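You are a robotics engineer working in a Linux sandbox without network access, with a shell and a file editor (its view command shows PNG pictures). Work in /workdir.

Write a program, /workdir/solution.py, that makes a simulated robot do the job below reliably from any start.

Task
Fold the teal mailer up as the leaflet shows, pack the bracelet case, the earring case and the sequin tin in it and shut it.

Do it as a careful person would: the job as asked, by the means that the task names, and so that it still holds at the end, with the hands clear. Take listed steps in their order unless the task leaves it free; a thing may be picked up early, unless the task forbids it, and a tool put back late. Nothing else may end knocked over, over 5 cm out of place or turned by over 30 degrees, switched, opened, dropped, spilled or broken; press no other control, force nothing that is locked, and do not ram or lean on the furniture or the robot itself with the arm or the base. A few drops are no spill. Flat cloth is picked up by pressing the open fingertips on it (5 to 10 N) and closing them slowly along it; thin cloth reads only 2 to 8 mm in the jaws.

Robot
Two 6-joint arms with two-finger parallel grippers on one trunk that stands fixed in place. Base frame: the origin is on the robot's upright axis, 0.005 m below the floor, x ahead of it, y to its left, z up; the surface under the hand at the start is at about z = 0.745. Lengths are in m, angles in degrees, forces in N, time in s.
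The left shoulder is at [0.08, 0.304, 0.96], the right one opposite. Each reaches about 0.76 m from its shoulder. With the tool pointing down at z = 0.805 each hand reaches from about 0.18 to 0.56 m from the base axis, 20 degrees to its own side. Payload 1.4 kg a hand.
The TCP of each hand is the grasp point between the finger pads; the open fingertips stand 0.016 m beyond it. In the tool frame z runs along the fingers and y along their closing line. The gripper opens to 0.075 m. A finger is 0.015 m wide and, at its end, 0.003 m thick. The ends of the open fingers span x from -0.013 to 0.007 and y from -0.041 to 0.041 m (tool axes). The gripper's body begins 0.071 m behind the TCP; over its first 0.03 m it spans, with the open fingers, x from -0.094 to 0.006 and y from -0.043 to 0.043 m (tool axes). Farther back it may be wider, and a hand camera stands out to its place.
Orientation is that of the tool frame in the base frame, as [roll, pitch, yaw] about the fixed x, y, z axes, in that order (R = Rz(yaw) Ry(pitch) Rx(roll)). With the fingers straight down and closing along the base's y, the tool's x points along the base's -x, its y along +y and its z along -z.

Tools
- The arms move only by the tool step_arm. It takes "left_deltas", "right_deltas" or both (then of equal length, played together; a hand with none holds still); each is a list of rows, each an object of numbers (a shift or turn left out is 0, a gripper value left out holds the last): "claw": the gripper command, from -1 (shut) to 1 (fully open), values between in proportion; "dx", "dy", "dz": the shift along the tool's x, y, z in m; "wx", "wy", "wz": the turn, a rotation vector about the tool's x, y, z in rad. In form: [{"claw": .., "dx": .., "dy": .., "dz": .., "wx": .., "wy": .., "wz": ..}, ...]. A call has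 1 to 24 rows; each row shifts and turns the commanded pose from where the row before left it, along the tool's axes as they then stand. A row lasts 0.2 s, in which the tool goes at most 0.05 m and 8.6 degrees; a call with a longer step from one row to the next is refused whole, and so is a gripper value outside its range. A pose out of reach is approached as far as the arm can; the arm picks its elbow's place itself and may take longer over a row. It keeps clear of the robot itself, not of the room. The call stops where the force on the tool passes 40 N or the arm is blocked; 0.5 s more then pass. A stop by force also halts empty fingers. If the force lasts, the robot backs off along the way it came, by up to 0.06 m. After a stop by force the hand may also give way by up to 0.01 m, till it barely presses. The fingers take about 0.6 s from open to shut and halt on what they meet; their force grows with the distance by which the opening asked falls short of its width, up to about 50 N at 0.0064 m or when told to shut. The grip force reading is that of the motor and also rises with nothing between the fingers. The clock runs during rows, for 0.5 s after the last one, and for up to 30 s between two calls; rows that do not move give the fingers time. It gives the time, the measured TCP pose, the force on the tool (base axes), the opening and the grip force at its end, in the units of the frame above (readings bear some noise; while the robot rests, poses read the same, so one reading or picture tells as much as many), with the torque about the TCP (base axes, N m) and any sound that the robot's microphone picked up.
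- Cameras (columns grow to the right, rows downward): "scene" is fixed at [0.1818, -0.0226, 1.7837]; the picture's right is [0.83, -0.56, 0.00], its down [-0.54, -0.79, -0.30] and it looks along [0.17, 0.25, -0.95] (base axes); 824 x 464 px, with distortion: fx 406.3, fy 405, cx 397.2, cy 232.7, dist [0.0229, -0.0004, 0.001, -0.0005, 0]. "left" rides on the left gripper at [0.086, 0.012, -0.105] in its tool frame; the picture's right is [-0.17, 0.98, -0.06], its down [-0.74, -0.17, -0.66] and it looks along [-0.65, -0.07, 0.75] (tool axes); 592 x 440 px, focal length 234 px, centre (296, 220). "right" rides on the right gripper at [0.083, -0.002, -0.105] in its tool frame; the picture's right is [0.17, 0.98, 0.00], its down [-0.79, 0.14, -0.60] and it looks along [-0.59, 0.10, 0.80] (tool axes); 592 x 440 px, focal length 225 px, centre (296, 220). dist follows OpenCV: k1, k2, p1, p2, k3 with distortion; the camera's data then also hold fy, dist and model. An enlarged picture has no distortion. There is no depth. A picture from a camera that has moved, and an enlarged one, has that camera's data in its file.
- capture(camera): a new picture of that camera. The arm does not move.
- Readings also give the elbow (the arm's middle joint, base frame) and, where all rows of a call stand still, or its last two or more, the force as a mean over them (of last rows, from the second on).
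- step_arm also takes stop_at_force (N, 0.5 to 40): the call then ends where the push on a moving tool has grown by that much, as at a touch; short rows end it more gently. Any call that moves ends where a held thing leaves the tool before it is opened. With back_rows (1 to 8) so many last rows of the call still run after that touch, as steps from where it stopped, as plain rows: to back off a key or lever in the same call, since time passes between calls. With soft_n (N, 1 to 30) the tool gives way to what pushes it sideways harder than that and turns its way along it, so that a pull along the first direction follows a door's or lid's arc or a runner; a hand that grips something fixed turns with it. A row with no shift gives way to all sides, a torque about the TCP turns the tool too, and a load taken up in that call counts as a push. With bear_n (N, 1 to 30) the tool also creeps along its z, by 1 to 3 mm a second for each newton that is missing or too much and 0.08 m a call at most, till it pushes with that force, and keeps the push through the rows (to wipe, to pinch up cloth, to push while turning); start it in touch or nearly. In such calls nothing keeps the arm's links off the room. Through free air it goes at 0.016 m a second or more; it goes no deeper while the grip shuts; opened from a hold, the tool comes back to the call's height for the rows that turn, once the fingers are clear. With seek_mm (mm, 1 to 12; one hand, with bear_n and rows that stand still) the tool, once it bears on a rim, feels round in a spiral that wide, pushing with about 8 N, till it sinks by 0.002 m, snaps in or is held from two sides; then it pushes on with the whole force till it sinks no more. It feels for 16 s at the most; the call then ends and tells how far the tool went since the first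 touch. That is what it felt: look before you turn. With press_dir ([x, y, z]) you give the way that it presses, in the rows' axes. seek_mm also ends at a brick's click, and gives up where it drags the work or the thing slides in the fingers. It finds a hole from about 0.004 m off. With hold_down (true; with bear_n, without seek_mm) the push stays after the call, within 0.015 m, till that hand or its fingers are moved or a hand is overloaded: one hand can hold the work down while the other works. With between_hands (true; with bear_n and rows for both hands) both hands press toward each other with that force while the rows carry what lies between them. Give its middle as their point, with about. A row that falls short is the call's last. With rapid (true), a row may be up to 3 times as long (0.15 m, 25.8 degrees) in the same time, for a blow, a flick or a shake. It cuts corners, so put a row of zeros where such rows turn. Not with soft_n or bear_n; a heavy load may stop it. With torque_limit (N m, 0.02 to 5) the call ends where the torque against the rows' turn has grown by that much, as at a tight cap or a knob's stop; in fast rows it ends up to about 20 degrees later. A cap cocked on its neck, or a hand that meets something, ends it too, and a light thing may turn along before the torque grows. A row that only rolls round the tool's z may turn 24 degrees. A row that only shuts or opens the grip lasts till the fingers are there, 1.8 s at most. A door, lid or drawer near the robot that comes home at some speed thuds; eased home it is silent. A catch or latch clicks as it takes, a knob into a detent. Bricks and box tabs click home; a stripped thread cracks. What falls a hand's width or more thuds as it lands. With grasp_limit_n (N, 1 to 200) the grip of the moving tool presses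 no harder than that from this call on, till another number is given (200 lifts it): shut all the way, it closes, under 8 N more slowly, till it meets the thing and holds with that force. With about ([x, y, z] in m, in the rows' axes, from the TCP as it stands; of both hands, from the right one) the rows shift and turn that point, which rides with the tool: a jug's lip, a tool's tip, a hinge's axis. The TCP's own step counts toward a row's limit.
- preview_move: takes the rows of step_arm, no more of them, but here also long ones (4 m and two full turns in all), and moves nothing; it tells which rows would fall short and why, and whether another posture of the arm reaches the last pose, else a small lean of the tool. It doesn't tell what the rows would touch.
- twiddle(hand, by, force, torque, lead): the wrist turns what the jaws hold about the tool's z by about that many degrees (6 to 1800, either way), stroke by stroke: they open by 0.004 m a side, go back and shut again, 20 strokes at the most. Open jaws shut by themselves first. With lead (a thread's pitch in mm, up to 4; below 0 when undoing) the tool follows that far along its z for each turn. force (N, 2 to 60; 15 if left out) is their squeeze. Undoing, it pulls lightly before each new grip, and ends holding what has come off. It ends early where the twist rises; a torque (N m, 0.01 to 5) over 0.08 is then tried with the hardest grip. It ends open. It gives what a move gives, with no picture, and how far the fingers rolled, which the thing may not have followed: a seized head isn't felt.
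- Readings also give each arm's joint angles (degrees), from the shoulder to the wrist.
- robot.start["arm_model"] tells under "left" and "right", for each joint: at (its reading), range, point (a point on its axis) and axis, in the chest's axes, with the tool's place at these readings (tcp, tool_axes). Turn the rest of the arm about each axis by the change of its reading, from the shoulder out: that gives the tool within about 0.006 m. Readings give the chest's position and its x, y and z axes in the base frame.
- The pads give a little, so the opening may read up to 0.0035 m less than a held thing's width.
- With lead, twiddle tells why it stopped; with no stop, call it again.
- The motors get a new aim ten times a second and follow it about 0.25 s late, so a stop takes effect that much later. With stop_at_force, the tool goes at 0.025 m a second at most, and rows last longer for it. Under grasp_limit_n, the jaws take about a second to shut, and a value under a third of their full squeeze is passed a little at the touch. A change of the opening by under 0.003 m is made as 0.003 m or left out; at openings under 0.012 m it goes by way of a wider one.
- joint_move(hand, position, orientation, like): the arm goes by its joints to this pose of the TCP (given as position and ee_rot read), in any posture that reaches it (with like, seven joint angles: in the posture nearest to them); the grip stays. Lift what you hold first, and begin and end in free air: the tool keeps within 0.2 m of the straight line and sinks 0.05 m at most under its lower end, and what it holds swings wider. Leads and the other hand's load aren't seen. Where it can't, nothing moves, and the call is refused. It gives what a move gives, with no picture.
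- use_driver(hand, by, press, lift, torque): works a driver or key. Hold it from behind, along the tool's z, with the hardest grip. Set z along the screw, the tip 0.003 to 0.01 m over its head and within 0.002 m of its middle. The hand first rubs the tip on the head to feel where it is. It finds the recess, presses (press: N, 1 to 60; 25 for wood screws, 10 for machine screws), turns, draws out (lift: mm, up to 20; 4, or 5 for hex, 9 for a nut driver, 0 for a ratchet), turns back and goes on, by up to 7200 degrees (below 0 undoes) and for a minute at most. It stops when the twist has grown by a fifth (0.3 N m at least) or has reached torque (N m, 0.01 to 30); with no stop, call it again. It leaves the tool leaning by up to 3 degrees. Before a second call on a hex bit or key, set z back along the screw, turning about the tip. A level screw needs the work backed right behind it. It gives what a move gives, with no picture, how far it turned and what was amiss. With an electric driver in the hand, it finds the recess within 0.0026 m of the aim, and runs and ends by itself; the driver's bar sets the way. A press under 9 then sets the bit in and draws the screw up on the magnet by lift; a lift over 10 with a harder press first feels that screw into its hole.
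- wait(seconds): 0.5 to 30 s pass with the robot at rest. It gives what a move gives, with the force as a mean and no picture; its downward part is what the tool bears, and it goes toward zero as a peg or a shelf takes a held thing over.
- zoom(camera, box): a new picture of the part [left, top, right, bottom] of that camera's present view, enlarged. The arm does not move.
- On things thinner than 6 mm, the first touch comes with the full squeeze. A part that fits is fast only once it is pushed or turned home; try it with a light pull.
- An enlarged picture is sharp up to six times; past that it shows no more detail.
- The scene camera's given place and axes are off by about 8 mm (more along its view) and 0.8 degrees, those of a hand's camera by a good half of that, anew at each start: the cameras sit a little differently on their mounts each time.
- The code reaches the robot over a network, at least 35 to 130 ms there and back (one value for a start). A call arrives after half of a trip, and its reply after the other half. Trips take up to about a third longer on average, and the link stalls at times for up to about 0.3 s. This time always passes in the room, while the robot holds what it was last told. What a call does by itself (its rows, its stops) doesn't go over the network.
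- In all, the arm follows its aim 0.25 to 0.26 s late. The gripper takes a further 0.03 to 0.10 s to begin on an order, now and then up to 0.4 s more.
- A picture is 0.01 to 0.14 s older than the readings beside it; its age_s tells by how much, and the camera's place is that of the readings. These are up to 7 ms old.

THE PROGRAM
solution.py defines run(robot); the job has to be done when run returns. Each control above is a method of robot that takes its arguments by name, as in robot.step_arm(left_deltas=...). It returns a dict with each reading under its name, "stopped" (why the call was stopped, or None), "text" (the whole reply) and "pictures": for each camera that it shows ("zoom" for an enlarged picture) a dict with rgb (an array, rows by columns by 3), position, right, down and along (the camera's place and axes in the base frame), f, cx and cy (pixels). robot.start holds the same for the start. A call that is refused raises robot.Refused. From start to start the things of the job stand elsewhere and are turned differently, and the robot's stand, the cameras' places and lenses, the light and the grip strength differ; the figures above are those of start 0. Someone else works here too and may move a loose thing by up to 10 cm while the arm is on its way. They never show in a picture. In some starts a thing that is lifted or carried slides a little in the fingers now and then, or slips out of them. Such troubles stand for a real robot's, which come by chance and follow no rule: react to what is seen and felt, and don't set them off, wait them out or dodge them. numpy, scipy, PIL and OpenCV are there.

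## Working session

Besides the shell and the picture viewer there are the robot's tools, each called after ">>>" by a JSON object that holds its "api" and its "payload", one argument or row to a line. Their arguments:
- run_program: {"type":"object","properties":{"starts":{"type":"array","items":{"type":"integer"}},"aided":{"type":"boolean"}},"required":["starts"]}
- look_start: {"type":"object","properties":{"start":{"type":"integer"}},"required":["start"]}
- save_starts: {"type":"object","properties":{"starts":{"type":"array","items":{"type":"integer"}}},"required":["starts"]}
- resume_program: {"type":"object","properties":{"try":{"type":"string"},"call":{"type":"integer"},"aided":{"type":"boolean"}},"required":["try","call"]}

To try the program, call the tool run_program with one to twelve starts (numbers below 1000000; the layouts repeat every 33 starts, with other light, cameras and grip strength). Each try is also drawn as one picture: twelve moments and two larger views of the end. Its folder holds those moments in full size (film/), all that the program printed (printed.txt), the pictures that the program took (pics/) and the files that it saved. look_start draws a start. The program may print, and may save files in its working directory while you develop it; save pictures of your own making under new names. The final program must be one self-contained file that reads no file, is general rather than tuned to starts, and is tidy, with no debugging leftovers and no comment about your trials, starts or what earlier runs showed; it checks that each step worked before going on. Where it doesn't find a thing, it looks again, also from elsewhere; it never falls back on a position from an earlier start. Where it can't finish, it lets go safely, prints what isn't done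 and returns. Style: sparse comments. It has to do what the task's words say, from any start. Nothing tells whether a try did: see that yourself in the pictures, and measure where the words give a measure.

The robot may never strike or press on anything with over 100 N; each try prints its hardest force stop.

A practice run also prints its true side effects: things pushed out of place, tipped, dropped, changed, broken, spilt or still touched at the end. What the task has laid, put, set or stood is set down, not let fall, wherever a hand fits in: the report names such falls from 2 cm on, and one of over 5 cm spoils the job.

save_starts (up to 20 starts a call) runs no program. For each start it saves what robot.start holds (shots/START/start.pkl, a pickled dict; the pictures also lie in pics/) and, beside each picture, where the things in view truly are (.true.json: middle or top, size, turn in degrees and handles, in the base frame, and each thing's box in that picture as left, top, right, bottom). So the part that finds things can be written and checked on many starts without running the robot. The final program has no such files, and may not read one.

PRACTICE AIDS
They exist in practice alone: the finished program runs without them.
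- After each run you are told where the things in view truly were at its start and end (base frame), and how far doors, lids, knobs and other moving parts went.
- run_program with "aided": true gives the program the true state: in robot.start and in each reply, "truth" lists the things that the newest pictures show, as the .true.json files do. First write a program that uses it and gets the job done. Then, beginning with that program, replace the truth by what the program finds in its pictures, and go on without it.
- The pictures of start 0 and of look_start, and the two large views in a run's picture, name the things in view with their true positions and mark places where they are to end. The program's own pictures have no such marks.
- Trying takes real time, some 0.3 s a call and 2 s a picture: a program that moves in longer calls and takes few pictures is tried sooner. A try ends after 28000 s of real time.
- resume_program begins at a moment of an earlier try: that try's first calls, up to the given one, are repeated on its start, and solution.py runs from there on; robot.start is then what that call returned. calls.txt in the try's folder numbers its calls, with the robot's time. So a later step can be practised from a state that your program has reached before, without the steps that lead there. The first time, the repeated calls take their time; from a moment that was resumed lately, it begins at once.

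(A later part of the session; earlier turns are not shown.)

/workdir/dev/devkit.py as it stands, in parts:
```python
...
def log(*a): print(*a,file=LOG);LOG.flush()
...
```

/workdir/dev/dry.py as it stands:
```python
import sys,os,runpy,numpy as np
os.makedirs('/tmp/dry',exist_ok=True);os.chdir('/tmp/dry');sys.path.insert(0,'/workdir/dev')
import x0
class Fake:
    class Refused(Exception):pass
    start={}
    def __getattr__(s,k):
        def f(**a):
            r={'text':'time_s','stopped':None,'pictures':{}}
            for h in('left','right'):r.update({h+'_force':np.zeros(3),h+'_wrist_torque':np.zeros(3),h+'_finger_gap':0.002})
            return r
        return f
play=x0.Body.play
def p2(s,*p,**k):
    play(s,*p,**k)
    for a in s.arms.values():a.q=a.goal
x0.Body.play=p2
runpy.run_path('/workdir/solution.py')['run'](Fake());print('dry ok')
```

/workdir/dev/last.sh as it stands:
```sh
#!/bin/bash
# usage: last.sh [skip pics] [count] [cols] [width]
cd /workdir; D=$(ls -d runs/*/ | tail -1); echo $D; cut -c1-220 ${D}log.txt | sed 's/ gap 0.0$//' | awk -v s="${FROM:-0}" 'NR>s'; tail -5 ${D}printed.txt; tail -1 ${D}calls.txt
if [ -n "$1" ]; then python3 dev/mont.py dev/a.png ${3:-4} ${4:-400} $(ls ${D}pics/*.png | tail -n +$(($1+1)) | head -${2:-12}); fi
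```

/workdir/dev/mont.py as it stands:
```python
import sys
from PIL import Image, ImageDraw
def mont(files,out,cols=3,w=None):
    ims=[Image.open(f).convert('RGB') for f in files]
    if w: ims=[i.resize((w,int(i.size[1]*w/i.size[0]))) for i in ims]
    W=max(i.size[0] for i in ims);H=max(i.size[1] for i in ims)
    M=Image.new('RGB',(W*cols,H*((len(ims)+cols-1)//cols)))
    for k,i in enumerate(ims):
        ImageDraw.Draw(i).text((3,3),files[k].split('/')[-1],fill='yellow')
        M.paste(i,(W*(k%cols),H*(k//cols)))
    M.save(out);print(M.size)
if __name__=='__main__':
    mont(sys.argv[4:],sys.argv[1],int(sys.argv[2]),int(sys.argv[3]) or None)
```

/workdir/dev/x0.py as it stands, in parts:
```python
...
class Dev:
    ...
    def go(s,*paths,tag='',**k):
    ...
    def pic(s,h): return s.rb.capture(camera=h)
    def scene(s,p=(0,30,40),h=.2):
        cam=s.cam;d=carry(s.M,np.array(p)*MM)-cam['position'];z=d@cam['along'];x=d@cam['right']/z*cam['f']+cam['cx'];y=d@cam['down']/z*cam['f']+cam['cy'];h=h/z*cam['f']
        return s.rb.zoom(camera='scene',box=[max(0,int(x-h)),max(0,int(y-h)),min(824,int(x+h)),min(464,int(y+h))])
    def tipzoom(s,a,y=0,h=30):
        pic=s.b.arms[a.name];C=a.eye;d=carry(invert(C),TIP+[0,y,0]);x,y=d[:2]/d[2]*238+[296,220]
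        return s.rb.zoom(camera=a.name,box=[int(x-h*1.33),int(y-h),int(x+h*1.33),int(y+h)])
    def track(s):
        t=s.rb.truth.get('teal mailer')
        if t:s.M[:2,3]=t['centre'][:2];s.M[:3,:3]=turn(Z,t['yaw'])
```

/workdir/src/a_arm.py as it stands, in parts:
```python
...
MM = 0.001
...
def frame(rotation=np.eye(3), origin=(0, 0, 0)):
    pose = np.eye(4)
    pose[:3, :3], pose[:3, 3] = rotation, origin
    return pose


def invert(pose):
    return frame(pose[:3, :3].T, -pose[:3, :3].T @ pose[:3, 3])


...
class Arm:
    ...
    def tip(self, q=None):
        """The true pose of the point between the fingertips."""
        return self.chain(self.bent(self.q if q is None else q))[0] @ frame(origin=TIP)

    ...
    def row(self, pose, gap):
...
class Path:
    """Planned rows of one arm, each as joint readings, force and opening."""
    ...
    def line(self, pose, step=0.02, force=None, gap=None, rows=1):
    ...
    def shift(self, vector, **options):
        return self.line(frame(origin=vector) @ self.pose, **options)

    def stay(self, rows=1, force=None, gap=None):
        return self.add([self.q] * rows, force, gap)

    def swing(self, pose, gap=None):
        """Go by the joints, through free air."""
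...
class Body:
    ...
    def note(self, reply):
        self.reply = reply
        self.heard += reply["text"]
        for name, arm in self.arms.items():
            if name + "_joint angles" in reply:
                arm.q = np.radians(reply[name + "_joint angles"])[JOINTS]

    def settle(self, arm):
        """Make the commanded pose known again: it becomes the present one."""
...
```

```bash
cd /workdir && dev/last.sh 0 12 4 320
```

```text
runs/019_start22/
#27 down l want [-40.  -88.5   0.4] is [-37.6 -91.9   0.7] F [ 0.7  0.1 18.9] g 74.8 0.1
#28 pinch l want [-40.  -88.5   0.4] is [-37.9 -91.8   0.3] F [ 1.3 -1.6 20.5] g 67.9 12.2
#29 pinch l want [-40.  -88.5   0.4] is [-37.5 -92.9   0.4] F [ 0.6 -2.6 20.5] g 65.5 6.8
#30 roll l want [-40.  -87.5   7.9] is [-38.3 -92.4   9. ] F [ 1.6 -4.1 13.1] g 65.0 5.1
  #31 zoom left TRUE [0.428, 0.253, 0.741] y-100.0 t0 F=14
#32 roll l want [-40.  -86.   13.6] is [-38.2 -87.9  14.7] F [ 0.5 -1.8 12.4] g 57.4 0.1
  #33 zoom left TRUE [0.427, 0.253, 0.741] y-100.0 t0
#34 roll l want [-40.  -83.4  19. ] is [-38.2 -85.8  20.1] F [ 1.1 -2.5 10.1] g 57.1 0.1
  #35 zoom left TRUE [0.427, 0.253, 0.741] y-100.0 t0
#36 roll l want [-40.  -80.   23.9] is [-37.9 -81.6  25.7] F [-0.  -3.7 11.2] g 57.1 0.1
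  #37 zoom left TRUE [0.427, 0.253, 0.741] y-100.0 t0
#38 open l want [-40.  -80.   23.9] is [-38.6 -87.3  33.4] F [-0.9  0.4  2.8] g 74.5 0.1
#39 up l want [-40.  -93.2  92.8] is [-38.9 -93.5  91.1] F [ 1.   4.1 -0.3] g 74.5 0.1
  #40 capture left TRUE [0.427, 0.253, 0.741] y-100.0 t0
#41 down l want [-40.  -88.5   0.4] is [-38.5 -91.    0.5] F [ 1.5  2.7 18.1] g 74.5 0.0
#42 pinch l want [-40.  -88.5   0.4] is [-39.2 -92.1   0.5] F [ 0.9 -2.6 20.1] g 67.6 13.7
#43 pinch l want [-40.  -88.5   0.4] is [-39.  -92.7   0.3] F [ 2.5 -3.5 19.6] g 64.7 7.1
#44 roll l want [-40.  -87.5   7.9] is [-39.  -91.5   9.2] F [ 0.2 -5.4 14.3] g 64.4 4.6
  #45 zoom left TRUE [0.427, 0.253, 0.741] y-100.0 t0 F=14
#46 roll l want [-40.  -86.   13.6] is [-37.7 -88.1  14.5] F [ 0.1 -1.  12.3] g 56.8 0.0
  #47 zoom left TRUE [0.426, 0.253, 0.741] y-100.0 t0 F=1
#48 roll l want [-40.  -83.4  19. ] is [-37.6 -85.8  19.9] F [-0.8 -2.6 10. ] g 56.5 0.1
  #49 zoom left TRUE [0.426, 0.253, 0.741] y-100.0 t0 F=1
#50 roll l want [-40.  -80.   23.9] is [-37.8 -81.5  25.5] F [ 0.2 -3.5 10.3] g 56.5 0.1
  #51 zoom left TRUE [0.426, 0.253, 0.741] y-100.0 t0 F=1
#52 open l want [-40.  -80.   23.9] is [-38.6 -87.6  33.5] F [-0.7 -0.   2.6] g 74.8 0.0
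#53 up l want [-40.  -93.2  92.8] is [-39.1 -93.2  90.6] F [0.1 2.8 0.3] g 74.8 0.0
  #54 capture left TRUE [0.426, 0.253, 0.741] y-100.0 t0 F=1
  #55 !! stopped in row 24 (right hand): the force on the tool passed its limit at 69 N (the readings are from after the stop); the commanded pose is now the measured one
TROUBLE stopped in row 24 (right hand): the force on the tool passed its limit at 69 N (the readings are from after the stop); the commanded pose is now the measured one
#57 hold r want [76.5 19.2  9.1] is [76.5 19.2  9.1] F [-5.6  3.6  0.1] g 60.0 0.0
#58 down l want [ -50. -140.    5.] is [ -48.4 -144.6    5.3] F [ 2.6 -5.  14.9] g 31.9 0.2
#59 under l want [ -50. -112.    5.] is [ -47.9 -158.2   -0.4] F [  3.6 -11.3  29.8] g 0.0 12.1
  #60 zoom left TRUE [0.426, 0.253, 0.741] y-100.0 t0 F=1
#61 under l want [ -50. -100.   14.] is [ -53.  -101.1   17.6] F [ 0.  -0.6  1.5] g 0.0 45.8
  #62 zoom left TRUE [0.426, 0.253, 0.741] y-100.0 t0 F=1
#63 under l want [-50. -85.  25.] is [-53.  -82.   28.2] F [-0.4 -1.9 -1.3] g 0.0 45.5
  #64 zoom left TRUE [0.426, 0.253, 0.741] y-100.0 t0 F=1
#65 push l want [-50. -80.  35.] is [-52.5 -78.8  35.8] F [-1.1  0.  -2.5] g 0.0 45.3
  #66 capture left TRUE [0.426, 0.253, 0.741] y-100.0 t0 F=1
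  #68 capture left TRUE [0.426, 0.253, 0.741] y-100.0 t0 F=1
#69 push l want [-50. -65.  35.] is [-51.  -65.1  34.1] F [-0.  -3.5  0.6] g 0.0 45.4
  #70 capture left TRUE [0.426, 0.253, 0.741] y-100.0 t0 F=1
  #72 capture left TRUE [0.426, 0.253, 0.741] y-100.0 t0 F=1
#73 push l want [-50. -50.  35.] is [-50.  -48.7  34.5] F [-0.1 -2.5  0.7] g 0.0 44.7
  #74 capture left TRUE [0.426, 0.253, 0.741] y-100.0 t0 F=1
  #76 capture left TRUE [0.426, 0.253, 0.741] y-100.0 t0 F=1
#77 push l want [-50. -35.  35.] is [-50.8 -35.   34. ] F [-0.7 -3.   0.2] g 0.0 45.8
  #78 capture left TRUE [0.426, 0.253, 0.741] y-100.0 t0 F=1
  #80 capture left TRUE [0.426, 0.253, 0.741] y-100.0 t0 F=1
  #81 capture left TRUE [0.426, 0.253, 0.741] y-100.0 t0 F=1
82 134.0 s capture
(1280, 711)
```

```bash
cd /workdir && cat >> dev/x0.py <<'EOF'
    def nudge(s,a,vec,rows=2,tag='',gap=None,**k):
        v=s.M[:3,:3]@vec*MM/rows
        s.b.note(s.rb.step_arm(**{a.name+'_deltas':[a.row(frame(origin=v)@a.command,a.gap if gap is None else gap) for _ in range(rows)]},**k))
        I=invert(s.M);p=(I@a.tip())[:3,3]*1e3
        if tag:log(f'#{s.rb.n}',tag,a.name[0],'is',p,'F',I[:3,:3]@s.b.reply[a.name+'_force'])
        return p
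    def angle(s,n): return s.rb.truth.get('teal mailer '+n,{'now':0})['now']
EOF
cat > solution.py <<'EOF'
import sys;sys.path.insert(0,'/workdir/dev')
from x0 import *
def run(robot):
    d=Dev(robot,'010_start22/cal.pkl');L,R=d.L,d.R
    F=lambda *f:d.M[:3,:3]@f
    att=(0,28,0)
    d.go(Path(R).swing(d.P(125,0,40,*att),gap=.075).line(d.P(125,0,10,*att),.01).line(d.P(125,0,2,*att),.003).stay(1).stay(4,force=F(0,0,-18)),tag='hold')
    U=-45
    def PF(u,v,z,att,gap):
        T=d.P(u,v,z,*att);y=T[:3,1]*np.sign(T[:3,1]@d.M[:3,1]);T[:3,3]+=y*gap/2;return T
    for name,att,gap,v0 in(('out15',(180,0,-15),0,-128),('pad4',(180,0,-6),.04,-125)):
        log('==',name)
        P=lambda v,z:PF(U,v,z,att,gap)
        d.go(Path(L).swing(P(v0,40),gap=gap).line(P(v0,6),.01).line(P(v0,0),.003),tag='down')
        z0=d.nudge(L,[0,22,0],4,'push')[2];z=0
        for i in range(16):
            if z<25:
                z=d.nudge(L,[0,2*(z>8),3],2,'up')[2]-z0
                if z>1.5:d.tipzoom(L,-gap/2,20)
        if d.angle('front wall')>15:break
        d.nudge(L,[0,0,20]);d.b.settle(L)
    d.nudge(L,[0,12,6],4,'on');d.tipzoom(L,-gap/2,20)
    d.nudge(L,[0,12,-6],4,'on');d.tipzoom(L,-gap/2,20)
    d.nudge(L,[0,0,-15],4,'on');d.tipzoom(L,-gap/2,20)
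    for v in(-80,-65,-50,-35):
        d.go(Path(L).line(d.P(U,v,35,*att),.008,gap=0),tag='push');d.pic('left')
        d.go(Path(L).line(d.P(U,-120,15,*att),.015));d.pic('left')
    robot.wait(seconds=20);d.pic('left')
EOF
python3 dev/dry.py
```

```text
dry ok
```

>>> {"api": "resume_program", "payload": {
  "try": "010_start22",
  "call": 25,
  "aided": true
}}

```text
start 22: the program ran to its end; ended at 126 s after 75 calls; force stops 0; side effects: mailer right side is still touched; picture: runs/020_start22/film.png
truly, at the start (base frame, m): teal mailer middle [0.428, 0.252, 0.741], turned -101.0 degrees; bracelet case middle [0.55, -0.058, 0.757], turned 6.0 degrees; teal mailer inside top [0.432, 0.252, 0.743], turned -101.0 degrees; earring case middle [0.449, -0.055, 0.757], turned 164.0 degrees; sequin tin middle [0.362, -0.089, 0.757], turned 165.0 degrees; teal mailer right front ear middle [0.316, 0.149, 0.741], turned to -0.0 degrees (shut 90.0, open 0.0); teal mailer front wall middle [0.337, 0.269, 0.741], turned to 0.0 degrees (shut 90.0, open 0.0); teal mailer right outer wall middle [0.404, 0.125, 0.741], turned to 0.0 degrees (shut 90.0, open 0.0); teal mailer right wall top middle [0.398, 0.09, 0.741], turned to 0.0 degrees (shut 90.0, open 0.0); teal mailer right inner wall middle [0.392, 0.057, 0.741], turned to 0.0 degrees (shut 90.0, open 0.0); order board middle [0.484, -0.077, 0.744], turned -92.0 degrees; teal mailer right back ear middle [0.496, 0.115, 0.741], turned to 0.0 degrees (shut 90.0, open 0.0); teal mailer back wall middle [0.52, 0.235, 0.741], turned to -0.0 degrees (shut 90.0, open 0.0); teal mailer left front ear middle [0.36, 0.39, 0.741], turned to -0.0 degrees (shut 90.0, open 0.0); teal mailer left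 outer wall middle [0.452, 0.38, 0.741], turned to 0.0 degrees (shut 90.0, open 0.0); teal mailer left wall top middle [0.458, 0.415, 0.741], turned to 0.0 degrees (shut 90.0, open 0.0)
truly, at the end (base frame, m): teal mailer middle [0.429, 0.253, 0.741], turned -101.0 degrees; bracelet case middle [0.55, -0.058, 0.757], turned 6.0 degrees; teal mailer inside top [0.433, 0.252, 0.743], turned -101.0 degrees; earring case middle [0.449, -0.055, 0.757], turned 164.0 degrees; teal mailer right outer wall middle [0.405, 0.125, 0.741], turned to -0.0 degrees (shut 90.0, open 0.0); teal mailer right wall top middle [0.399, 0.091, 0.741], turned to 0.2 degrees (shut 90.0, open 0.0); teal mailer front wall middle [0.338, 0.27, 0.741], turned to 0.0 degrees (shut 90.0, open 0.0); teal mailer right inner wall middle [0.392, 0.057, 0.741], turned to -0.0 degrees (shut 90.0, open 0.0); teal mailer left front ear middle [0.361, 0.39, 0.741], turned to -0.0 degrees (shut 90.0, open 0.0); teal mailer right front ear middle [0.316, 0.15, 0.741], turned to 0.0 degrees (shut 90.0, open 0.0); teal mailer right back ear middle [0.497, 0.116, 0.741], turned to 0.0 degrees (shut 90.0, open 0.0); teal mailer left outer wall middle [0.453, 0.381, 0.741], turned to -0.0 degrees (shut 90.0, open 0.0); teal mailer back wall middle [0.52, 0.236, 0.741], turned to 0.0 degrees (shut 90.0, open 0.0); teal mailer left wall top middle [0.459, 0.415, 0.741], turned to -0.0 degrees (shut 90.0, open 0.0); teal mailer right lid wing middle [0.591, 0.111, 0.741], turned to 0.0 degrees (shut 90.0, open 0.0); teal mailer left inner wall middle [0.465, 0.449, 0.741], turned to -0.0 degrees (shut 90.0, open 0.0)
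truly, parts that move: teal mailer right front ear turns from 90 (shut) to 0 (open) degrees: -0 at the start, -0 to -0 on the way, 0 at the end; teal mailer front wall turns from 90 (shut) to 0 (open) degrees: 0 at the start, 0 to 0 on the way, 0 at the end; teal mailer right outer wall turns from 90 (shut) to 0 (open) degrees: 0 at the start, 0 to 0 on the way, -0 at the end; teal mailer right wall top turns from 90 (shut) to 0 (open) degrees: 0 at the start, 0 to 0.2 on the way, 0.2 at the end; teal mailer right inner wall turns from 90 (shut) to 0 (open) degrees: 0 at the start, 0 to 0 on the way, -0 at the end; teal mailer right back ear turns from 90 (shut) to 0 (open) degrees: 0 at the start, 0 to 0 on the way, 0 at the end; teal mailer back wall turns from 90 (shut) to 0 (open) degrees: -0 at the start, -0 to -0 on the way, 0 at the end; teal mailer left front ear turns from 90 (shut) to 0 (open) degrees: -0 at the start, -0 to -0 on the way, -0 at the end
```

```bash
cd /workdir && dev/last.sh 0 12 4 320
```

```text
runs/020_start22/
#26 hold r want [125.  -0.   2.] is [126.6  -4.3   2.5] F [ 5.6 -2.6 23. ] g 75.1 0.1
== out15
#27 down l want [ -45. -128.    0.] is [ -42.9 -130.4   -0.6] F [ 0.9 -2.9  8.4] g 0.0 45.6
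#28 push l is [ -43.2 -129.5   -0.8] F [  3.6 -10.5  20.8]
#29 up l is [ -43.2 -129.6   -0.7] F [ 2.3 -7.7 17.2]
#30 up l is [ -43.2 -129.6   -0.6] F [ 1.3 -4.8  7.4]
#31 up l is [ -43.6 -130.2   -0.4] F [ 1.1 -3.5  1.6]
#32 up l is [ -43.1 -125.1    1.3] F [ 0.4  0.2 -3. ]
  #33 zoom left TRUE [0.428, 0.253, 0.741] y-101.0 t0
#34 up l is [ -42.6 -119.6    5.9] F [-0.5  0.1 -1.8]
  #35 zoom left TRUE [0.428, 0.253, 0.741] y-101.0 t0
#36 up l is [ -42.9 -115.8    9.5] F [-0.1 -0.  -3.2]
  #37 zoom left TRUE [0.428, 0.253, 0.741] y-101.0 t0
#38 up l is [ -42.9 -113.    12.6] F [ 0.6  0.1 -2.2]
  #39 zoom left TRUE [0.428, 0.253, 0.741] y-101.0 t0
#40 up l is [ -43.  -110.4   16.3] F [ 1.  -1.5 -1. ]
  #41 zoom left TRUE [0.429, 0.253, 0.741] y-101.0 t0
#42 up l is [ -42.4 -108.8   18.8] F [ 0.4 -0.2 -2.8]
  #43 zoom left TRUE [0.429, 0.253, 0.741] y-101.0 t0
#44 up l is [ -42.5 -107.2   20.9] F [-0.7 -0.5 -3.2]
  #45 zoom left TRUE [0.429, 0.253, 0.741] y-101.0 t0
#46 up l is [ -42.8 -104.6   24.1] F [-0.6  0.3 -2.2]
  #47 zoom left TRUE [0.429, 0.253, 0.741] y-101.0 t0
#48 up l is [ -42.9 -103.3   26.8] F [-0.3  0.1 -2.6]
  #49 zoom left TRUE [0.429, 0.253, 0.741] y-101.0 t0
== pad4
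#52 down l want [ -45.  -105.1    2.1] is [ -44.4 -107.9    1.5] F [ 0.7 -0.8  5.4] g 40.0 0.0
#53 push l is [ -44.6 -106.7    1.4] F [ 1.7 -6.8  8.5]
#54 up l is [ -44.1 -106.3    1.8] F [ 0.1 -5.4  4. ]
#55 up l is [ -44.6 -102.6    2.6] F [-0.8 -3.2  1. ]
#56 up l is [ -44.5 -103.1    2.8] F [ 0.3 -2.3 -0.7]
#57 up l is [ -44.7 -101.3    4.4] F [ 0.2 -1.  -2.2]
  #58 zoom left TRUE [0.429, 0.253, 0.741] y-101.0 t0
#59 up l is [-45.2 -95.1   8.5] F [-0.2 -0.1 -1. ]
  #60 zoom left TRUE [0.429, 0.253, 0.741] y-101.0 t0
#61 up l is [-45.4 -92.3  12.2] F [ 0.5 -1.1 -1.3]
  #62 zoom left TRUE [0.429, 0.253, 0.741] y-101.0 t0
#63 up l is [-45.5 -91.3  14.8] F [ 1.3 -0.2 -1.2]
  #64 zoom left TRUE [0.429, 0.253, 0.741] y-101.0 t0
#65 up l is [-46.  -90.2  17.2] F [-0.1 -0.1 -1.6]
  #66 zoom left TRUE [0.429, 0.253, 0.741] y-101.0 t0
#67 up l is [-45.7 -87.9  19.9] F [-0.1  0.1 -2.4]
  #68 zoom left TRUE [0.429, 0.253, 0.741] y-101.0 t0
#69 up l is [-45.9 -85.3  22.8] F [-0.1 -0.  -1.5]
  #70 zoom left TRUE [0.429, 0.253, 0.741] y-101.0 t0
#71 up l is [-45.6 -83.2  26.1] F [ 0.1 -0.9 -1.4]
  #72 zoom left TRUE [0.429, 0.253, 0.741] y-101.0 t0
#73 up l is [-46.2 -81.3  29. ] F [ 0.2 -0.2 -2.6]
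  #74 zoom left TRUE [0.429, 0.253, 0.741] y-101.0 t0
#77 on l is [-46.9 -70.7  54.4] F [-0.5 -3.2  0.6]
  #78 zoom left TRUE [0.429, 0.253, 0.741] y-101.0 t0
#79 on l is [-46.6 -60.6  48.3] F [ 0.6 -3.   0.6]
  #80 zoom left TRUE [0.429, 0.253, 0.741] y-101.0 t0
#81 on l is [-46.9 -55.6  37.4] F [-0.4  0.   2.1]
  #82 zoom left TRUE [0.429, 0.253, 0.741] y-101.0 t0
#83 push l want [-45. -80.  35.] is [-44.1 -84.8  28.7] F [ 1.   2.4 -0.7] g 0.0 45.7
  #84 capture left TRUE [0.429, 0.253, 0.741] y-101.0 t0
  #86 capture left TRUE [0.429, 0.253, 0.741] y-101.0 t0
#87 push l want [-45. -65.  35.] is [-43.8 -66.6  34.1] F [-0.5 -1.9 -0.6] g 0.0 45.4
  #88 capture left TRUE [0.429, 0.253, 0.741] y-101.0 t0
  #90 capture left TRUE [0.429, 0.253, 0.741] y-101.0 t0
#91 push l want [-45. -50.  35.] is [-44.7 -50.1  34.5] F [-0.1 -5.   0.8] g 0.0 45.6
  #92 capture left TRUE [0.429, 0.253, 0.741] y-101.0 t0
  #94 capture left TRUE [0.429, 0.253, 0.741] y-101.0 t0
#95 push l want [-45. -35.  35.] is [-44.9 -35.4  34.9] F [-0.6 -3.6  1. ] g 0.0 45.3
  #96 capture left TRUE [0.429, 0.253, 0.741] y-101.0 t0
  #98 capture left TRUE [0.429, 0.253, 0.741] y-101.0 t0
  #99 capture left TRUE [0.429, 0.253, 0.741] y-101.0 t0
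100 125.8 s capture
(1280, 711)
```

```bash
cd /workdir && cat > solution.py <<'EOF'
import sys;sys.path.insert(0,'/workdir/dev')
from x0 import *
def run(robot):
    d=Dev(robot,'010_start22/cal.pkl');L,R=d.L,d.R
    F=lambda *f:d.M[:3,:3]@f
    def pick(edge,inward,cam,shut,lim,press=14,angles=(10,20,30,42)):
        n=np.r_[inward,0.];e=np.r_[edge,0.]
        def PB(s,z,lean,gap):
            T=d.P(*(e+s*n+z*Z),cam,*(lean*n[:2]));y=T[:3,1]*np.sign(T[:3,1]@F(*n));T[:3,3]-=y*gap/2;return T
        sg=-np.sign(PB(0,0,0,0)[:3,1]@F(*n))
        d.go(Path(L).swing(PB(72,50,-2.5,.075),gap=.075).line(PB(72,8,-2.5,.075),.01).line(PB(72,2,-2.5,.075),.003).stay(1).stay(3,force=F(0,0,-press)),grasp_limit_n=200)
        d.go(Path(L).stay(5,gap=shut),tag='pinch')
        d.go(Path(L).stay(2,gap=shut-.008),tag='pinch',grasp_limit_n=lim)
        for a in angles:
            d.go(Path(L).line(PB(72-(75-shut*1e3)/2,2,a,shut),rows=3),tag='roll');d.tipzoom(L,sg*shut/2,20)
        d.go(Path(L).stay(3,gap=.075).line(PB(65,80,20,.075),rows=3,force=F(0,0,0)),grasp_limit_n=200);d.pic('left');d.track()
    log('ear');pick((-153,-88),(1,0),-90,.064,5)
    log('inner');pick((-230,0),(1,0),-90,.065,5)
    log('wall');pick((-40,-123),(0,1),180,.066,11,25)
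EOF
python3 dev/dry.py
```

```text
Traceback (most recent call last):
  File "/workdir/dev/dry.py", line 18, in <module>
    runpy.run_path('/workdir/solution.py')['run'](Fake());print('dry ok')
    ~~~~~~~~~~~~~~~~~~~~~~~~~~~~~~~~~~~~~~~~~~~~~^^^^^^^^
  File "/workdir/solution.py", line 19, in run
    log('wall');pick((-40,-123),(0,1),180,.066,11,25)
                ~~~~^^^^^^^^^^^^^^^^^^^^^^^^^^^^^^^^^
  File "/workdir/solution.py", line 15, in pick
    d.go(Path(L).line(PB(72-(75-shut*1e3)/2,2,a,shut),rows=3),tag='roll');d.tipzoom(L,sg*shut/2,20)
         ~~~~~~~~~~~~^^^^^^^^^^^^^^^^^^^^^^^^^^^^^^^^^^^^^^^^
  File "<string>", line 215, in line
  File "<string>", line 164, in solve
x0.OutOfReach: the left hand cannot reach [0.4 0.3 0.8]
```

>>> {"api": "resume_program", "payload": {
  "try": "010_start22",
  "call": 25,
  "aided": true
}}

```text
start 22: the program crashed; ended at 97 s after 36 calls; force stops 0; side effects: mailer is still touched; picture: runs/021_start22/film.png
truly, at the start (base frame, m): teal mailer middle [0.428, 0.252, 0.741], turned -101.0 degrees; bracelet case middle [0.55, -0.058, 0.757], turned 6.0 degrees; teal mailer inside top [0.432, 0.252, 0.743], turned -101.0 degrees; earring case middle [0.449, -0.055, 0.757], turned 164.0 degrees; sequin tin middle [0.362, -0.089, 0.757], turned 165.0 degrees; teal mailer right front ear middle [0.316, 0.149, 0.741], turned to -0.0 degrees (shut 90.0, open 0.0); teal mailer front wall middle [0.337, 0.269, 0.741], turned to 0.0 degrees (shut 90.0, open 0.0); teal mailer right outer wall middle [0.404, 0.125, 0.741], turned to 0.0 degrees (shut 90.0, open 0.0); teal mailer right wall top middle [0.398, 0.09, 0.741], turned to 0.0 degrees (shut 90.0, open 0.0); teal mailer right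 inner wall middle [0.392, 0.057, 0.741], turned to 0.0 degrees (shut 90.0, open 0.0); order board middle [0.484, -0.077, 0.744], turned -92.0 degrees; teal mailer right back ear middle [0.496, 0.115, 0.741], turned to 0.0 degrees (shut 90.0, open 0.0); teal mailer back wall middle [0.52, 0.235, 0.741], turned to -0.0 degrees (shut 90.0, open 0.0); teal mailer left front ear middle [0.36, 0.39, 0.741], turned to -0.0 degrees (shut 90.0, open 0.0); teal mailer left outer wall middle [0.452, 0.38, 0.741], turned to 0.0 degrees (shut 90.0, open 0.0); teal mailer left wall top middle [0.458, 0.415, 0.741], turned to 0.0 degrees (shut 90.0, open 0.0)
truly, at the end (base frame, m): teal mailer middle [0.425, 0.244, 0.741], turned -99.0 degrees; bracelet case middle [0.55, -0.058, 0.757], turned 6.0 degrees; teal mailer inside top [0.429, 0.243, 0.743], turned -99.0 degrees; earring case middle [0.449, -0.055, 0.757], turned 164.0 degrees; sequin tin middle [0.362, -0.089, 0.757], turned 165.0 degrees; teal mailer front wall middle [0.334, 0.258, 0.748], turned to 11.8 degrees (shut 90.0, open 0.0); teal mailer left front ear middle [0.355, 0.379, 0.75], turned to 5.7 degrees (shut 90.0, open 0.0); teal mailer left outer wall middle [0.445, 0.372, 0.741], turned to 0.1 degrees (shut 90.0, open 0.0); teal mailer left wall top middle [0.451, 0.407, 0.741], turned to -0.2 degrees (shut 90.0, open 0.0); teal mailer right front ear middle [0.316, 0.137, 0.747], turned to 0.1 degrees (shut 90.0, open 0.0); teal mailer left inner wall middle [0.456, 0.439, 0.75], turned to 16.5 degrees (shut 90.0, open 0.0); teal mailer back wall middle [0.517, 0.23, 0.741], turned to -0.0 degrees (shut 90.0, open 0.0); teal mailer right outer wall middle [0.405, 0.116, 0.741], turned to 0.0 degrees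 (shut 90.0, open 0.0); teal mailer left back ear middle [0.535, 0.351, 0.741], turned to 0.0 degrees (shut 90.0, open 0.0); teal mailer right wall top middle [0.4, 0.081, 0.741], turned to 0.0 degrees (shut 90.0, open 0.0); teal mailer right back ear middle [0.497, 0.109, 0.741], turned to 0.0 degrees (shut 90.0, open 0.0)
truly, parts that move: teal mailer right front ear turns from 90 (shut) to 0 (open) degrees: -0 at the start, -0 to 0.1 on the way, 0.1 at the end; teal mailer front wall turns from 90 (shut) to 0 (open) degrees: 0 at the start, 0 to 25.2 on the way, 11.8 at the end; teal mailer right outer wall turns from 90 (shut) to 0 (open) degrees: 0 at the start, 0 to 0 on the way, 0 at the end; teal mailer right wall top turns from 90 (shut) to 0 (open) degrees: 0 at the start, 0 to 0 on the way, 0 at the end; teal mailer right inner wall turns from 90 (shut) to 0 (open) degrees: 0 at the start, 0 to 0 on the way, 0 at the end; teal mailer right back ear turns from 90 (shut) to 0 (open) degrees: 0 at the start, 0 to 0 on the way, 0 at the end; teal mailer back wall turns from 90 (shut) to 0 (open) degrees: -0 at the start, -0 to -0 on the way, -0 at the end; teal mailer left front ear turns from 90 (shut) to 0 (open) degrees: -0 at the start, -0 to 13.4 on the way, 5.7 at the end
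Traceback (most recent call last):
  File "solution.py", line 19, in run
    log('wall');pick((-40,-123),(0,1),180,.066,11,25)
                ~~~~^^^^^^^^^^^^^^^^^^^^^^^^^^^^^^^^^
  File "solution.py", line 15, in pick
    d.go(Path(L).line(PB(72-(75-shut*1e3)/2,2,a,shut),rows=3),tag='roll');d.tipzoom(L,sg*shut/2,20)
         ~~~~~~~~~~~~^^^^^^^^^^^^^^^^^^^^^^^^^^^^^^^^^^^^^^^^
  File "<string>", line 215, in line
  File "<string>", line 164, in solve
x0.OutOfReach: the left hand cannot reach [0.4 0.3 0.8]
```

```bash
cd /workdir && dev/last.sh 0 15 5 300
```

```text
runs/021_start22/
ear
#27 pinch l want [-118.5  -88.     0.4] is [-117.4  -89.8    1.4] F [-1.2  0.7 15.9] g 65.5 9.8
#28 pinch l want [-118.5  -88.     0.4] is [-117.4  -89.8    1.4] F [-1.1  0.5 15.3] g 65.5 8.9
#29 roll l want [-118.   -88.     7.6] is [-117.2  -89.9    8.2] F [-2.5  2.  13.1] g 65.0 6.6
  #30 zoom left TRUE [0.428, 0.252, 0.741] y-100.0 t0 Lfe=13
#31 roll l want [-116.6  -88.    12.9] is [-113.7  -89.4   12.7] F [-0.2  1.8 10.5] g 56.5 0.1
  #32 zoom left TRUE [0.428, 0.25, 0.741] y-100.0 t0 Lfe=6
#33 roll l want [-114.2  -88.    18. ] is [-111.9  -89.6   17.3] F [-0.2  1.6 13.8] g 56.3 0.1
  #34 zoom left TRUE [0.428, 0.25, 0.741] y-100.0 t0 Lfe=6
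#35 roll l want [-110.3  -88.    23.4] is [-108.2  -89.5   22.8] F [ 0.1 -2.1 12.6] g 56.3 0.1
  #36 zoom left TRUE [0.428, 0.25, 0.741] y-100.0 t0 Lfe=6
  #38 capture left TRUE [0.428, 0.249, 0.741] y-100.0 t0 Lfe=6
inner
#40 pinch l want [-195.5   -0.     0.4] is [-195.9   -1.1    1.6] F [-0.8  0.2 16.2] g 66.7 10.0
#41 pinch l want [-195.5   -0.     0.4] is [-196.4   -1.3    1.1] F [-0.4  0.7 15.9] g 63.5 4.2
#42 roll l want [-195.    -0.     7.6] is [-194.     0.     8.2] F [-3.7  4.  14.2] g 63.2 3.8
  #43 zoom left TRUE [0.428, 0.248, 0.741] y-100.0 t0 Lfe=6 Li=9 Lt=4
#44 roll l want [-193.5   -0.    13.1] is [-192.3   -0.4   13.5] F [-1.7  3.1 13.6] g 60.3 7.2
  #45 zoom left TRUE [0.428, 0.248, 0.741] y-100.0 t0 Lfe=6 Li=16 Lt=7
#46 roll l want [-191.1   -0.    18.2] is [-190.3   -0.2   18.7] F [-2.3  2.9 13.3] g 60.0 4.1
  #47 zoom left TRUE [0.428, 0.248, 0.741] y-100.0 t0 Lfe=6 Li=26 Lt=6
#48 roll l want [-187.2   -0.    23.7] is [-186.2   -0.9   23.7] F [-0.9  0.6 14.8] g 56.8 8.6
  #49 zoom left TRUE [0.428, 0.247, 0.741] y-100.0 t0 Lfe=6 Li=42 Lt=3
  #51 capture left TRUE [0.426, 0.244, 0.741] y-99.0 t0 Lfe=6 Li=16
wall
#54 pinch l want [-40.  -88.5   0.4] is [-38.9 -96.1  -2.6] F [ 1.  -2.6 29.1] g 68.4 15.7
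#55 pinch l want [-40.  -88.5   0.4] is [-39.4 -96.6  -2.4] F [ 1.  -2.7 28.1] g 68.4 12.2
#56 roll l want [-40.  -88.    7.7] is [-39.5 -91.1   8.9] F [ 1.5 -3.9 22.4] g 67.9 9.5
  #57 zoom left TRUE [0.425, 0.244, 0.741] y-99.0 t0 F=14 Lfe=6 Li=16
#58 roll l want [-40.  -86.5  13.3] is [-39.5 -89.1  15.2] F [ 0.4 -1.3 19.9] g 66.4 7.0
  #59 zoom left TRUE [0.425, 0.244, 0.741] y-99.0 t0 F=25 Lfe=6 Li=16
#60 roll l want [-40.  -84.1  18.5] is [-39.5 -87.6  20.3] F [-0.1  0.3 17. ] g 60.3 0.0
  #61 zoom left TRUE [0.425, 0.244, 0.741] y-99.0 t0 F=12 Lfe=6 Li=16
    d.go(Path(L).line(PB(72-(75-shut*1e3)/2,2,a,shut),rows=3),tag='roll');d.tipzoom(L,sg*shut/2,20)
         ~~~~~~~~~~~~^^^^^^^^^^^^^^^^^^^^^^^^^^^^^^^^^^^^^^^^
  File "<string>", line 215, in line
  File "<string>", line 164, in solve
x0.OutOfReach: the left hand cannot reach [0.4 0.3 0.8]
61 96.8 s zoom
(1500, 666)
```

```bash
cd /workdir && cat > solution.py <<'EOF'
import sys;sys.path.insert(0,'/workdir/dev')
from x0 import *
def run(robot):
    d=Dev(robot,'010_start22/cal.pkl',60);L,R=d.L,d.R
    F=lambda *f:d.M[:3,:3]@f
    d.go(Path(L).shift([0,0,.05],gap=.06),grasp_limit_n=200);d.pic('left');d.track()
    att=(0,25,0)
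    d.go(Path(L).swing(d.P(-50,-140,60,180,-5,-18),gap=0))
    d.go(Path(R).swing(d.P(125,20,40,*att),gap=.06).line(d.P(125,20,10,*att),.01).line(d.P(125,20,2,*att),.003).stay(1).stay(4,force=F(0,0,-18)),tag='hold')
    att=(180,-5,-18);U=-50
    d.go(Path(L).line(d.P(U,-140,6,*att),.01),tag='down')
    d.go(Path(L).line(d.P(U,-108,8,*att),.005),tag='under');d.tipzoom(L)
    d.go(Path(L).line(d.P(U,-95,16,*att),.005),tag='under');d.tipzoom(L)
    d.go(Path(L).line(d.P(U,-85,25,*att),.005),tag='under');d.tipzoom(L)
    for v,z in((-80,35),(-62,38),(-45,38),(-25,32)):
        d.go(Path(L).line(d.P(U,v,z,*att),.008),tag='push');d.pic('left')
        d.go(Path(L).line(d.P(U,-75,35,*att),.006).line(d.P(U,-125,15,*att),.01));d.pic('left')
    d.rb.wait(seconds=30);d.pic('left')
    d.rb.wait(seconds=30);d.pic('left')
EOF
python3 dev/dry.py
```

```text
Traceback (most recent call last):
  File "/workdir/dev/dry.py", line 18, in <module>
    runpy.run_path('/workdir/solution.py')['run'](Fake());print('dry ok')
    ~~~~~~~~~~~~~~~~~~~~~~~~~~~~~~~~~~~~~~~~~~~~~^^^^^^^^
  File "/workdir/solution.py", line 6, in run
    d.go(Path(L).shift([0,0,.05],gap=.06),grasp_limit_n=200);d.pic('left');d.track()
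         ~~~~~~~~~~~~~^^^^^^^^^^^^^^^^^^^
  File "<string>", line 219, in shift
  File "<string>", line 215, in line
  File "<string>", line 164, in solve
x0.OutOfReach: the left hand cannot reach [0.3 0.4 1. ]
```

>>> {"api": "resume_program", "payload": {
  "try": "021_start22",
  "call": 60,
  "aided": true
}}

```text
start 22: the program ran to its end; ended at 198 s after 33 calls; force stops 0; side effects: mailer right side is still touched; picture: runs/022_start22/film.png
truly, at the start (base frame, m): teal mailer middle [0.428, 0.252, 0.741], turned -101.0 degrees; bracelet case middle [0.55, -0.058, 0.757], turned 6.0 degrees; teal mailer inside top [0.432, 0.252, 0.743], turned -101.0 degrees; earring case middle [0.449, -0.055, 0.757], turned 164.0 degrees; sequin tin middle [0.362, -0.089, 0.757], turned 165.0 degrees; teal mailer right front ear middle [0.316, 0.149, 0.741], turned to -0.0 degrees (shut 90.0, open 0.0); teal mailer front wall middle [0.337, 0.269, 0.741], turned to 0.0 degrees (shut 90.0, open 0.0); teal mailer right outer wall middle [0.404, 0.125, 0.741], turned to 0.0 degrees (shut 90.0, open 0.0); teal mailer right wall top middle [0.398, 0.09, 0.741], turned to 0.0 degrees (shut 90.0, open 0.0); teal mailer right inner wall middle [0.392, 0.057, 0.741], turned to 0.0 degrees (shut 90.0, open 0.0); order board middle [0.484, -0.077, 0.744], turned -92.0 degrees; teal mailer right back ear middle [0.496, 0.115, 0.741], turned to 0.0 degrees (shut 90.0, open 0.0); teal mailer back wall middle [0.52, 0.235, 0.741], turned to -0.0 degrees (shut 90.0, open 0.0); teal mailer left front ear middle [0.36, 0.39, 0.741], turned to -0.0 degrees (shut 90.0, open 0.0); teal mailer left outer wall middle [0.452, 0.38, 0.741], turned to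 0.0 degrees (shut 90.0, open 0.0); teal mailer left wall top middle [0.458, 0.415, 0.741], turned to 0.0 degrees (shut 90.0, open 0.0)
truly, at the end (base frame, m): teal mailer middle [0.447, 0.244, 0.741], turned -106.0 degrees; bracelet case middle [0.55, -0.058, 0.757], turned 6.0 degrees; teal mailer inside top [0.451, 0.243, 0.743], turned -106.0 degrees; earring case middle [0.449, -0.055, 0.757], turned 164.0 degrees; sequin tin middle [0.362, -0.089, 0.757], turned 165.0 degrees; teal mailer right outer wall middle [0.412, 0.119, 0.741], turned to -0.0 degrees (shut 90.0, open 0.0); teal mailer right wall top middle [0.402, 0.085, 0.741], turned to 0.3 degrees (shut 90.0, open 0.0); teal mailer right inner wall middle [0.393, 0.052, 0.741], turned to 0.0 degrees (shut 90.0, open 0.0); teal mailer right back ear middle [0.502, 0.101, 0.742], turned to 1.3 degrees (shut 90.0, open 0.0); teal mailer front wall middle [0.358, 0.269, 0.747], turned to 9.6 degrees (shut 90.0, open 0.0); teal mailer right front ear middle [0.326, 0.151, 0.746], turned to 0.2 degrees (shut 90.0, open 0.0); teal mailer left front ear middle [0.393, 0.386, 0.749], turned to 5.7 degrees (shut 90.0, open 0.0); teal mailer back wall middle [0.537, 0.219, 0.741], turned to -0.0 degrees (shut 90.0, open 0.0); teal mailer right lid wing middle [0.595, 0.087, 0.742], turned to 1.3 degrees (shut 90.0, open 0.0); teal mailer left outer wall middle [0.482, 0.369, 0.741], turned to 0.0 degrees (shut 90.0, open 0.0); order board middle [0.484, -0.077, 0.744], turned -92.0 degrees
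truly, parts that move: teal mailer right front ear turns from 90 (shut) to 0 (open) degrees: -0 at the start, -0 to 0.2 on the way, 0.2 at the end; teal mailer front wall turns from 90 (shut) to 0 (open) degrees: 0 at the start, 0 to 25.2 on the way, 9.6 at the end; teal mailer right outer wall turns from 90 (shut) to 0 (open) degrees: 0 at the start, 0 to 1.7 on the way, -0 at the end; teal mailer right wall top turns from 90 (shut) to 0 (open) degrees: 0 at the start, 0 to 0.3 on the way, 0.3 at the end; teal mailer right inner wall turns from 90 (shut) to 0 (open) degrees: 0 at the start, 0 to 0 on the way, 0 at the end; teal mailer right back ear turns from 90 (shut) to 0 (open) degrees: 0 at the start, 0 to 1.7 on the way, 1.3 at the end; teal mailer back wall turns from 90 (shut) to 0 (open) degrees: -0 at the start, -0 to -0 on the way, -0 at the end; teal mailer left front ear turns from 90 (shut) to 0 (open) degrees: -0 at the start, -0 to 13.4 on the way, 5.7 at the end
```

```bash
cd /workdir && dev/last.sh 0 15 5 300
```

```text
runs/022_start22/
  #64 capture left TRUE [0.425, 0.244, 0.741] y-99.0 t0 F=12 Lfe=6 Li=16
#66 hold r want [125.  20.   2.] is [126.5  17.2   1.8] F [ 1.6  0.3 23.4] g 60.0 0.0
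#67 down l want [ -50. -140.    6.] is [ -48.7 -144.1    3.9] F [-0.2  0.5  2.3] g 0.0 45.4
#68 under l want [ -50. -108.    8.] is [ -49.7 -124.7    1.3] F [-0.8 -4.3  1.8] g 0.0 45.3
  #69 zoom left TRUE [0.425, 0.244, 0.741] y-99.0 t0 F=7 Lfe=6
#70 under l want [-50. -95.  16.] is [ -50.  -122.7    7.1] F [-1.1 -4.7 -2.1] g 0.0 44.7
  #71 zoom left TRUE [0.425, 0.244, 0.741] y-99.0 t0 F=12 Lfe=6
#72 under l want [-50. -85.  25.] is [ -51.2 -119.9   13.4] F [-2.7 -2.1 -1. ] g 0.0 45.5
  #73 zoom left TRUE [0.427, 0.244, 0.741] y-99.0 t0 F=18 Lfe=6
#74 push l want [-50. -80.  35.] is [ -51.5 -116.1   22.3] F [ 0.1 -4.7 -5.1] g 0.0 44.6
  #75 capture left TRUE [0.428, 0.245, 0.744] y-100.0 t2 F=23 Lfe=6 Rbe=2 Ro=2 Rw=1
  #77 capture left TRUE [0.428, 0.245, 0.741] y-100.0 t0 F=14 Lfe=6 Rbe=1 Rw=1
#78 push l want [-50. -62.  38.] is [-50.7 -61.7  37.5] F [-1.1 -2.9  1.1] g 0.0 45.1
  #79 capture left TRUE [0.428, 0.245, 0.741] y-100.0 t0 F=13 Lfe=6 Rbe=1 Rw=1
  #81 capture left TRUE [0.428, 0.245, 0.741] y-100.0 t0 F=13 Lfe=6 Rbe=1 Rw=1
#82 push l want [-50. -45.  38.] is [-50.6 -45.7  36.8] F [-0.7 -2.   0. ] g 0.0 45.2
  #83 capture left TRUE [0.428, 0.245, 0.741] y-100.0 t0 F=13 Lfe=6 Li=16 Rbe=1
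  #85 capture left TRUE [0.428, 0.245, 0.741] y-100.0 t0 F=13 Lfe=6 Rbe=1 Rw=1
#86 push l want [-50. -25.  32.] is [-52.9 -30.2  30.6] F [-1.1 -2.6  0.1] g 0.0 45.6
  #87 capture left TRUE [0.447, 0.244, 0.741] y-106.0 t0 F=10 Lfe=6 Rbe=1 Rw=1
  #89 capture left TRUE [0.447, 0.244, 0.741] y-106.0 t0 F=10 Lfe=6 Rbe=1 Rw=1
  #91 capture left TRUE [0.447, 0.244, 0.741] y-106.0 t0 F=10 Lfe=6 Rbe=1 Rw=1
  #93 capture left TRUE [0.447, 0.244, 0.741] y-106.0 t0 F=10 Lfe=6 Rbe=1 Rw=1
93 197.4 s capture
(1500, 666)
```

View /workdir/dev/a.png

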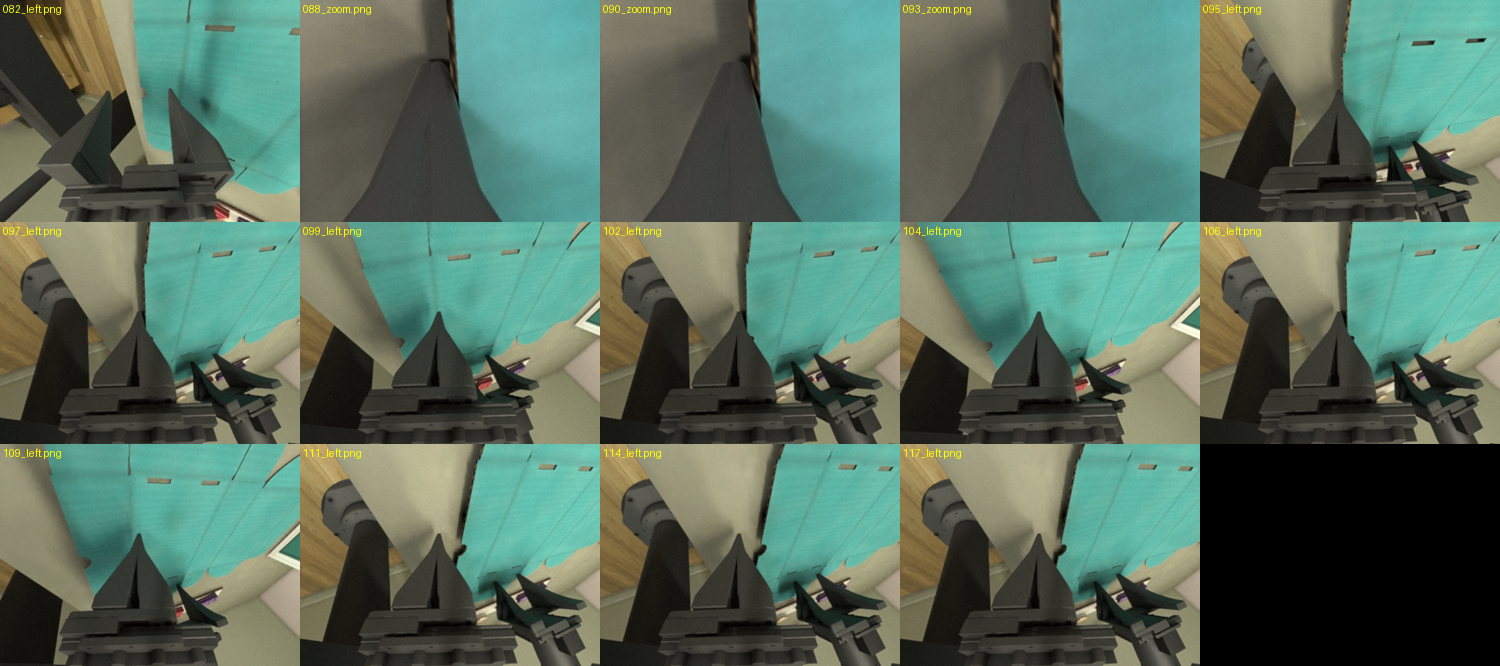

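```bash
cd /workdir && cat > solution.py <<'EOF'
import sys;sys.path.insert(0,'/workdir/dev')
from x0 import *
def run(robot):
    d=Dev(robot,'010_start22/cal.pkl',60);L,R=d.L,d.R
    F=lambda *f:d.M[:3,:3]@f
    if robot.start:d.go(Path(L).shift([0,0,.05],gap=.06),grasp_limit_n=200);d.pic('left');d.track()
    n=np.array([0,1.,0]);h=np.array([-40,-61.5,0.]);cam=180;name='front wall'
    def PB(s,z,lean,gap):
        T=d.P(*(h+s*n+z*Z),cam,*(lean*n[:2]));y=T[:3,1]*np.sign(T[:3,1]@F(*n));T[:3,3]-=y*gap/2;return T
    d.go(Path(L).swing(PB(7,50,-2.5,.075),gap=.075).line(PB(7,8,-2.5,.075),.01))
    for k in range(5):
        th=np.radians(d.angle(name));g=.063*np.cos(th)+.005;go=min(.075,g+.012)
        d.go(Path(L).line(PB(8,8,0,go),.01,gap=go).line(PB(8,2,0,go),.003).stay(1).stay(3,force=F(0,0,-14)),grasp_limit_n=200)
        d.go(Path(L).line(PB(7,2,0,g),rows=3,gap=g).stay(2,gap=g-.012),tag='pinch',grasp_limit_n=7);d.pic('left')
        if th>.8:break
        d.go(Path(L).line(PB(7,2,28,g),rows=7),tag='roll');d.pic('left')
        d.go(Path(L).line(PB(7,2,15,g),rows=5),tag='back');d.pic('left')
        d.go(Path(L).line(PB(7,2,15,go),rows=2,gap=go).line(PB(8,8,0,go),rows=5,force=F(0,0,0)),grasp_limit_n=200);d.pic('left');d.track()
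    for g in(.03,.02,.01,.005):
        d.go(Path(L).line(PB(4,2,0,g),rows=2,gap=g),tag='shut',grasp_limit_n=15);d.scene((0,-50,30),.12)
    for a in(0,15,30):
        d.go(Path(L).line(PB(2,8,a,.004),rows=3,gap=0,force=F(0,0,0)),tag='lean');d.scene((0,-50,30),.12)
    d.go(Path(L).line(PB(2,8,5,.004),rows=6));d.scene((0,-50,30),.12)
    d.go(Path(L).line(PB(20,40,0,.075),rows=6,gap=.075).line(PB(20,90,0,.075)),grasp_limit_n=200);d.pic('left')
    d.rb.wait(seconds=30);d.pic('left')
EOF
python3 dev/dry.py
```

```text
dry ok
```

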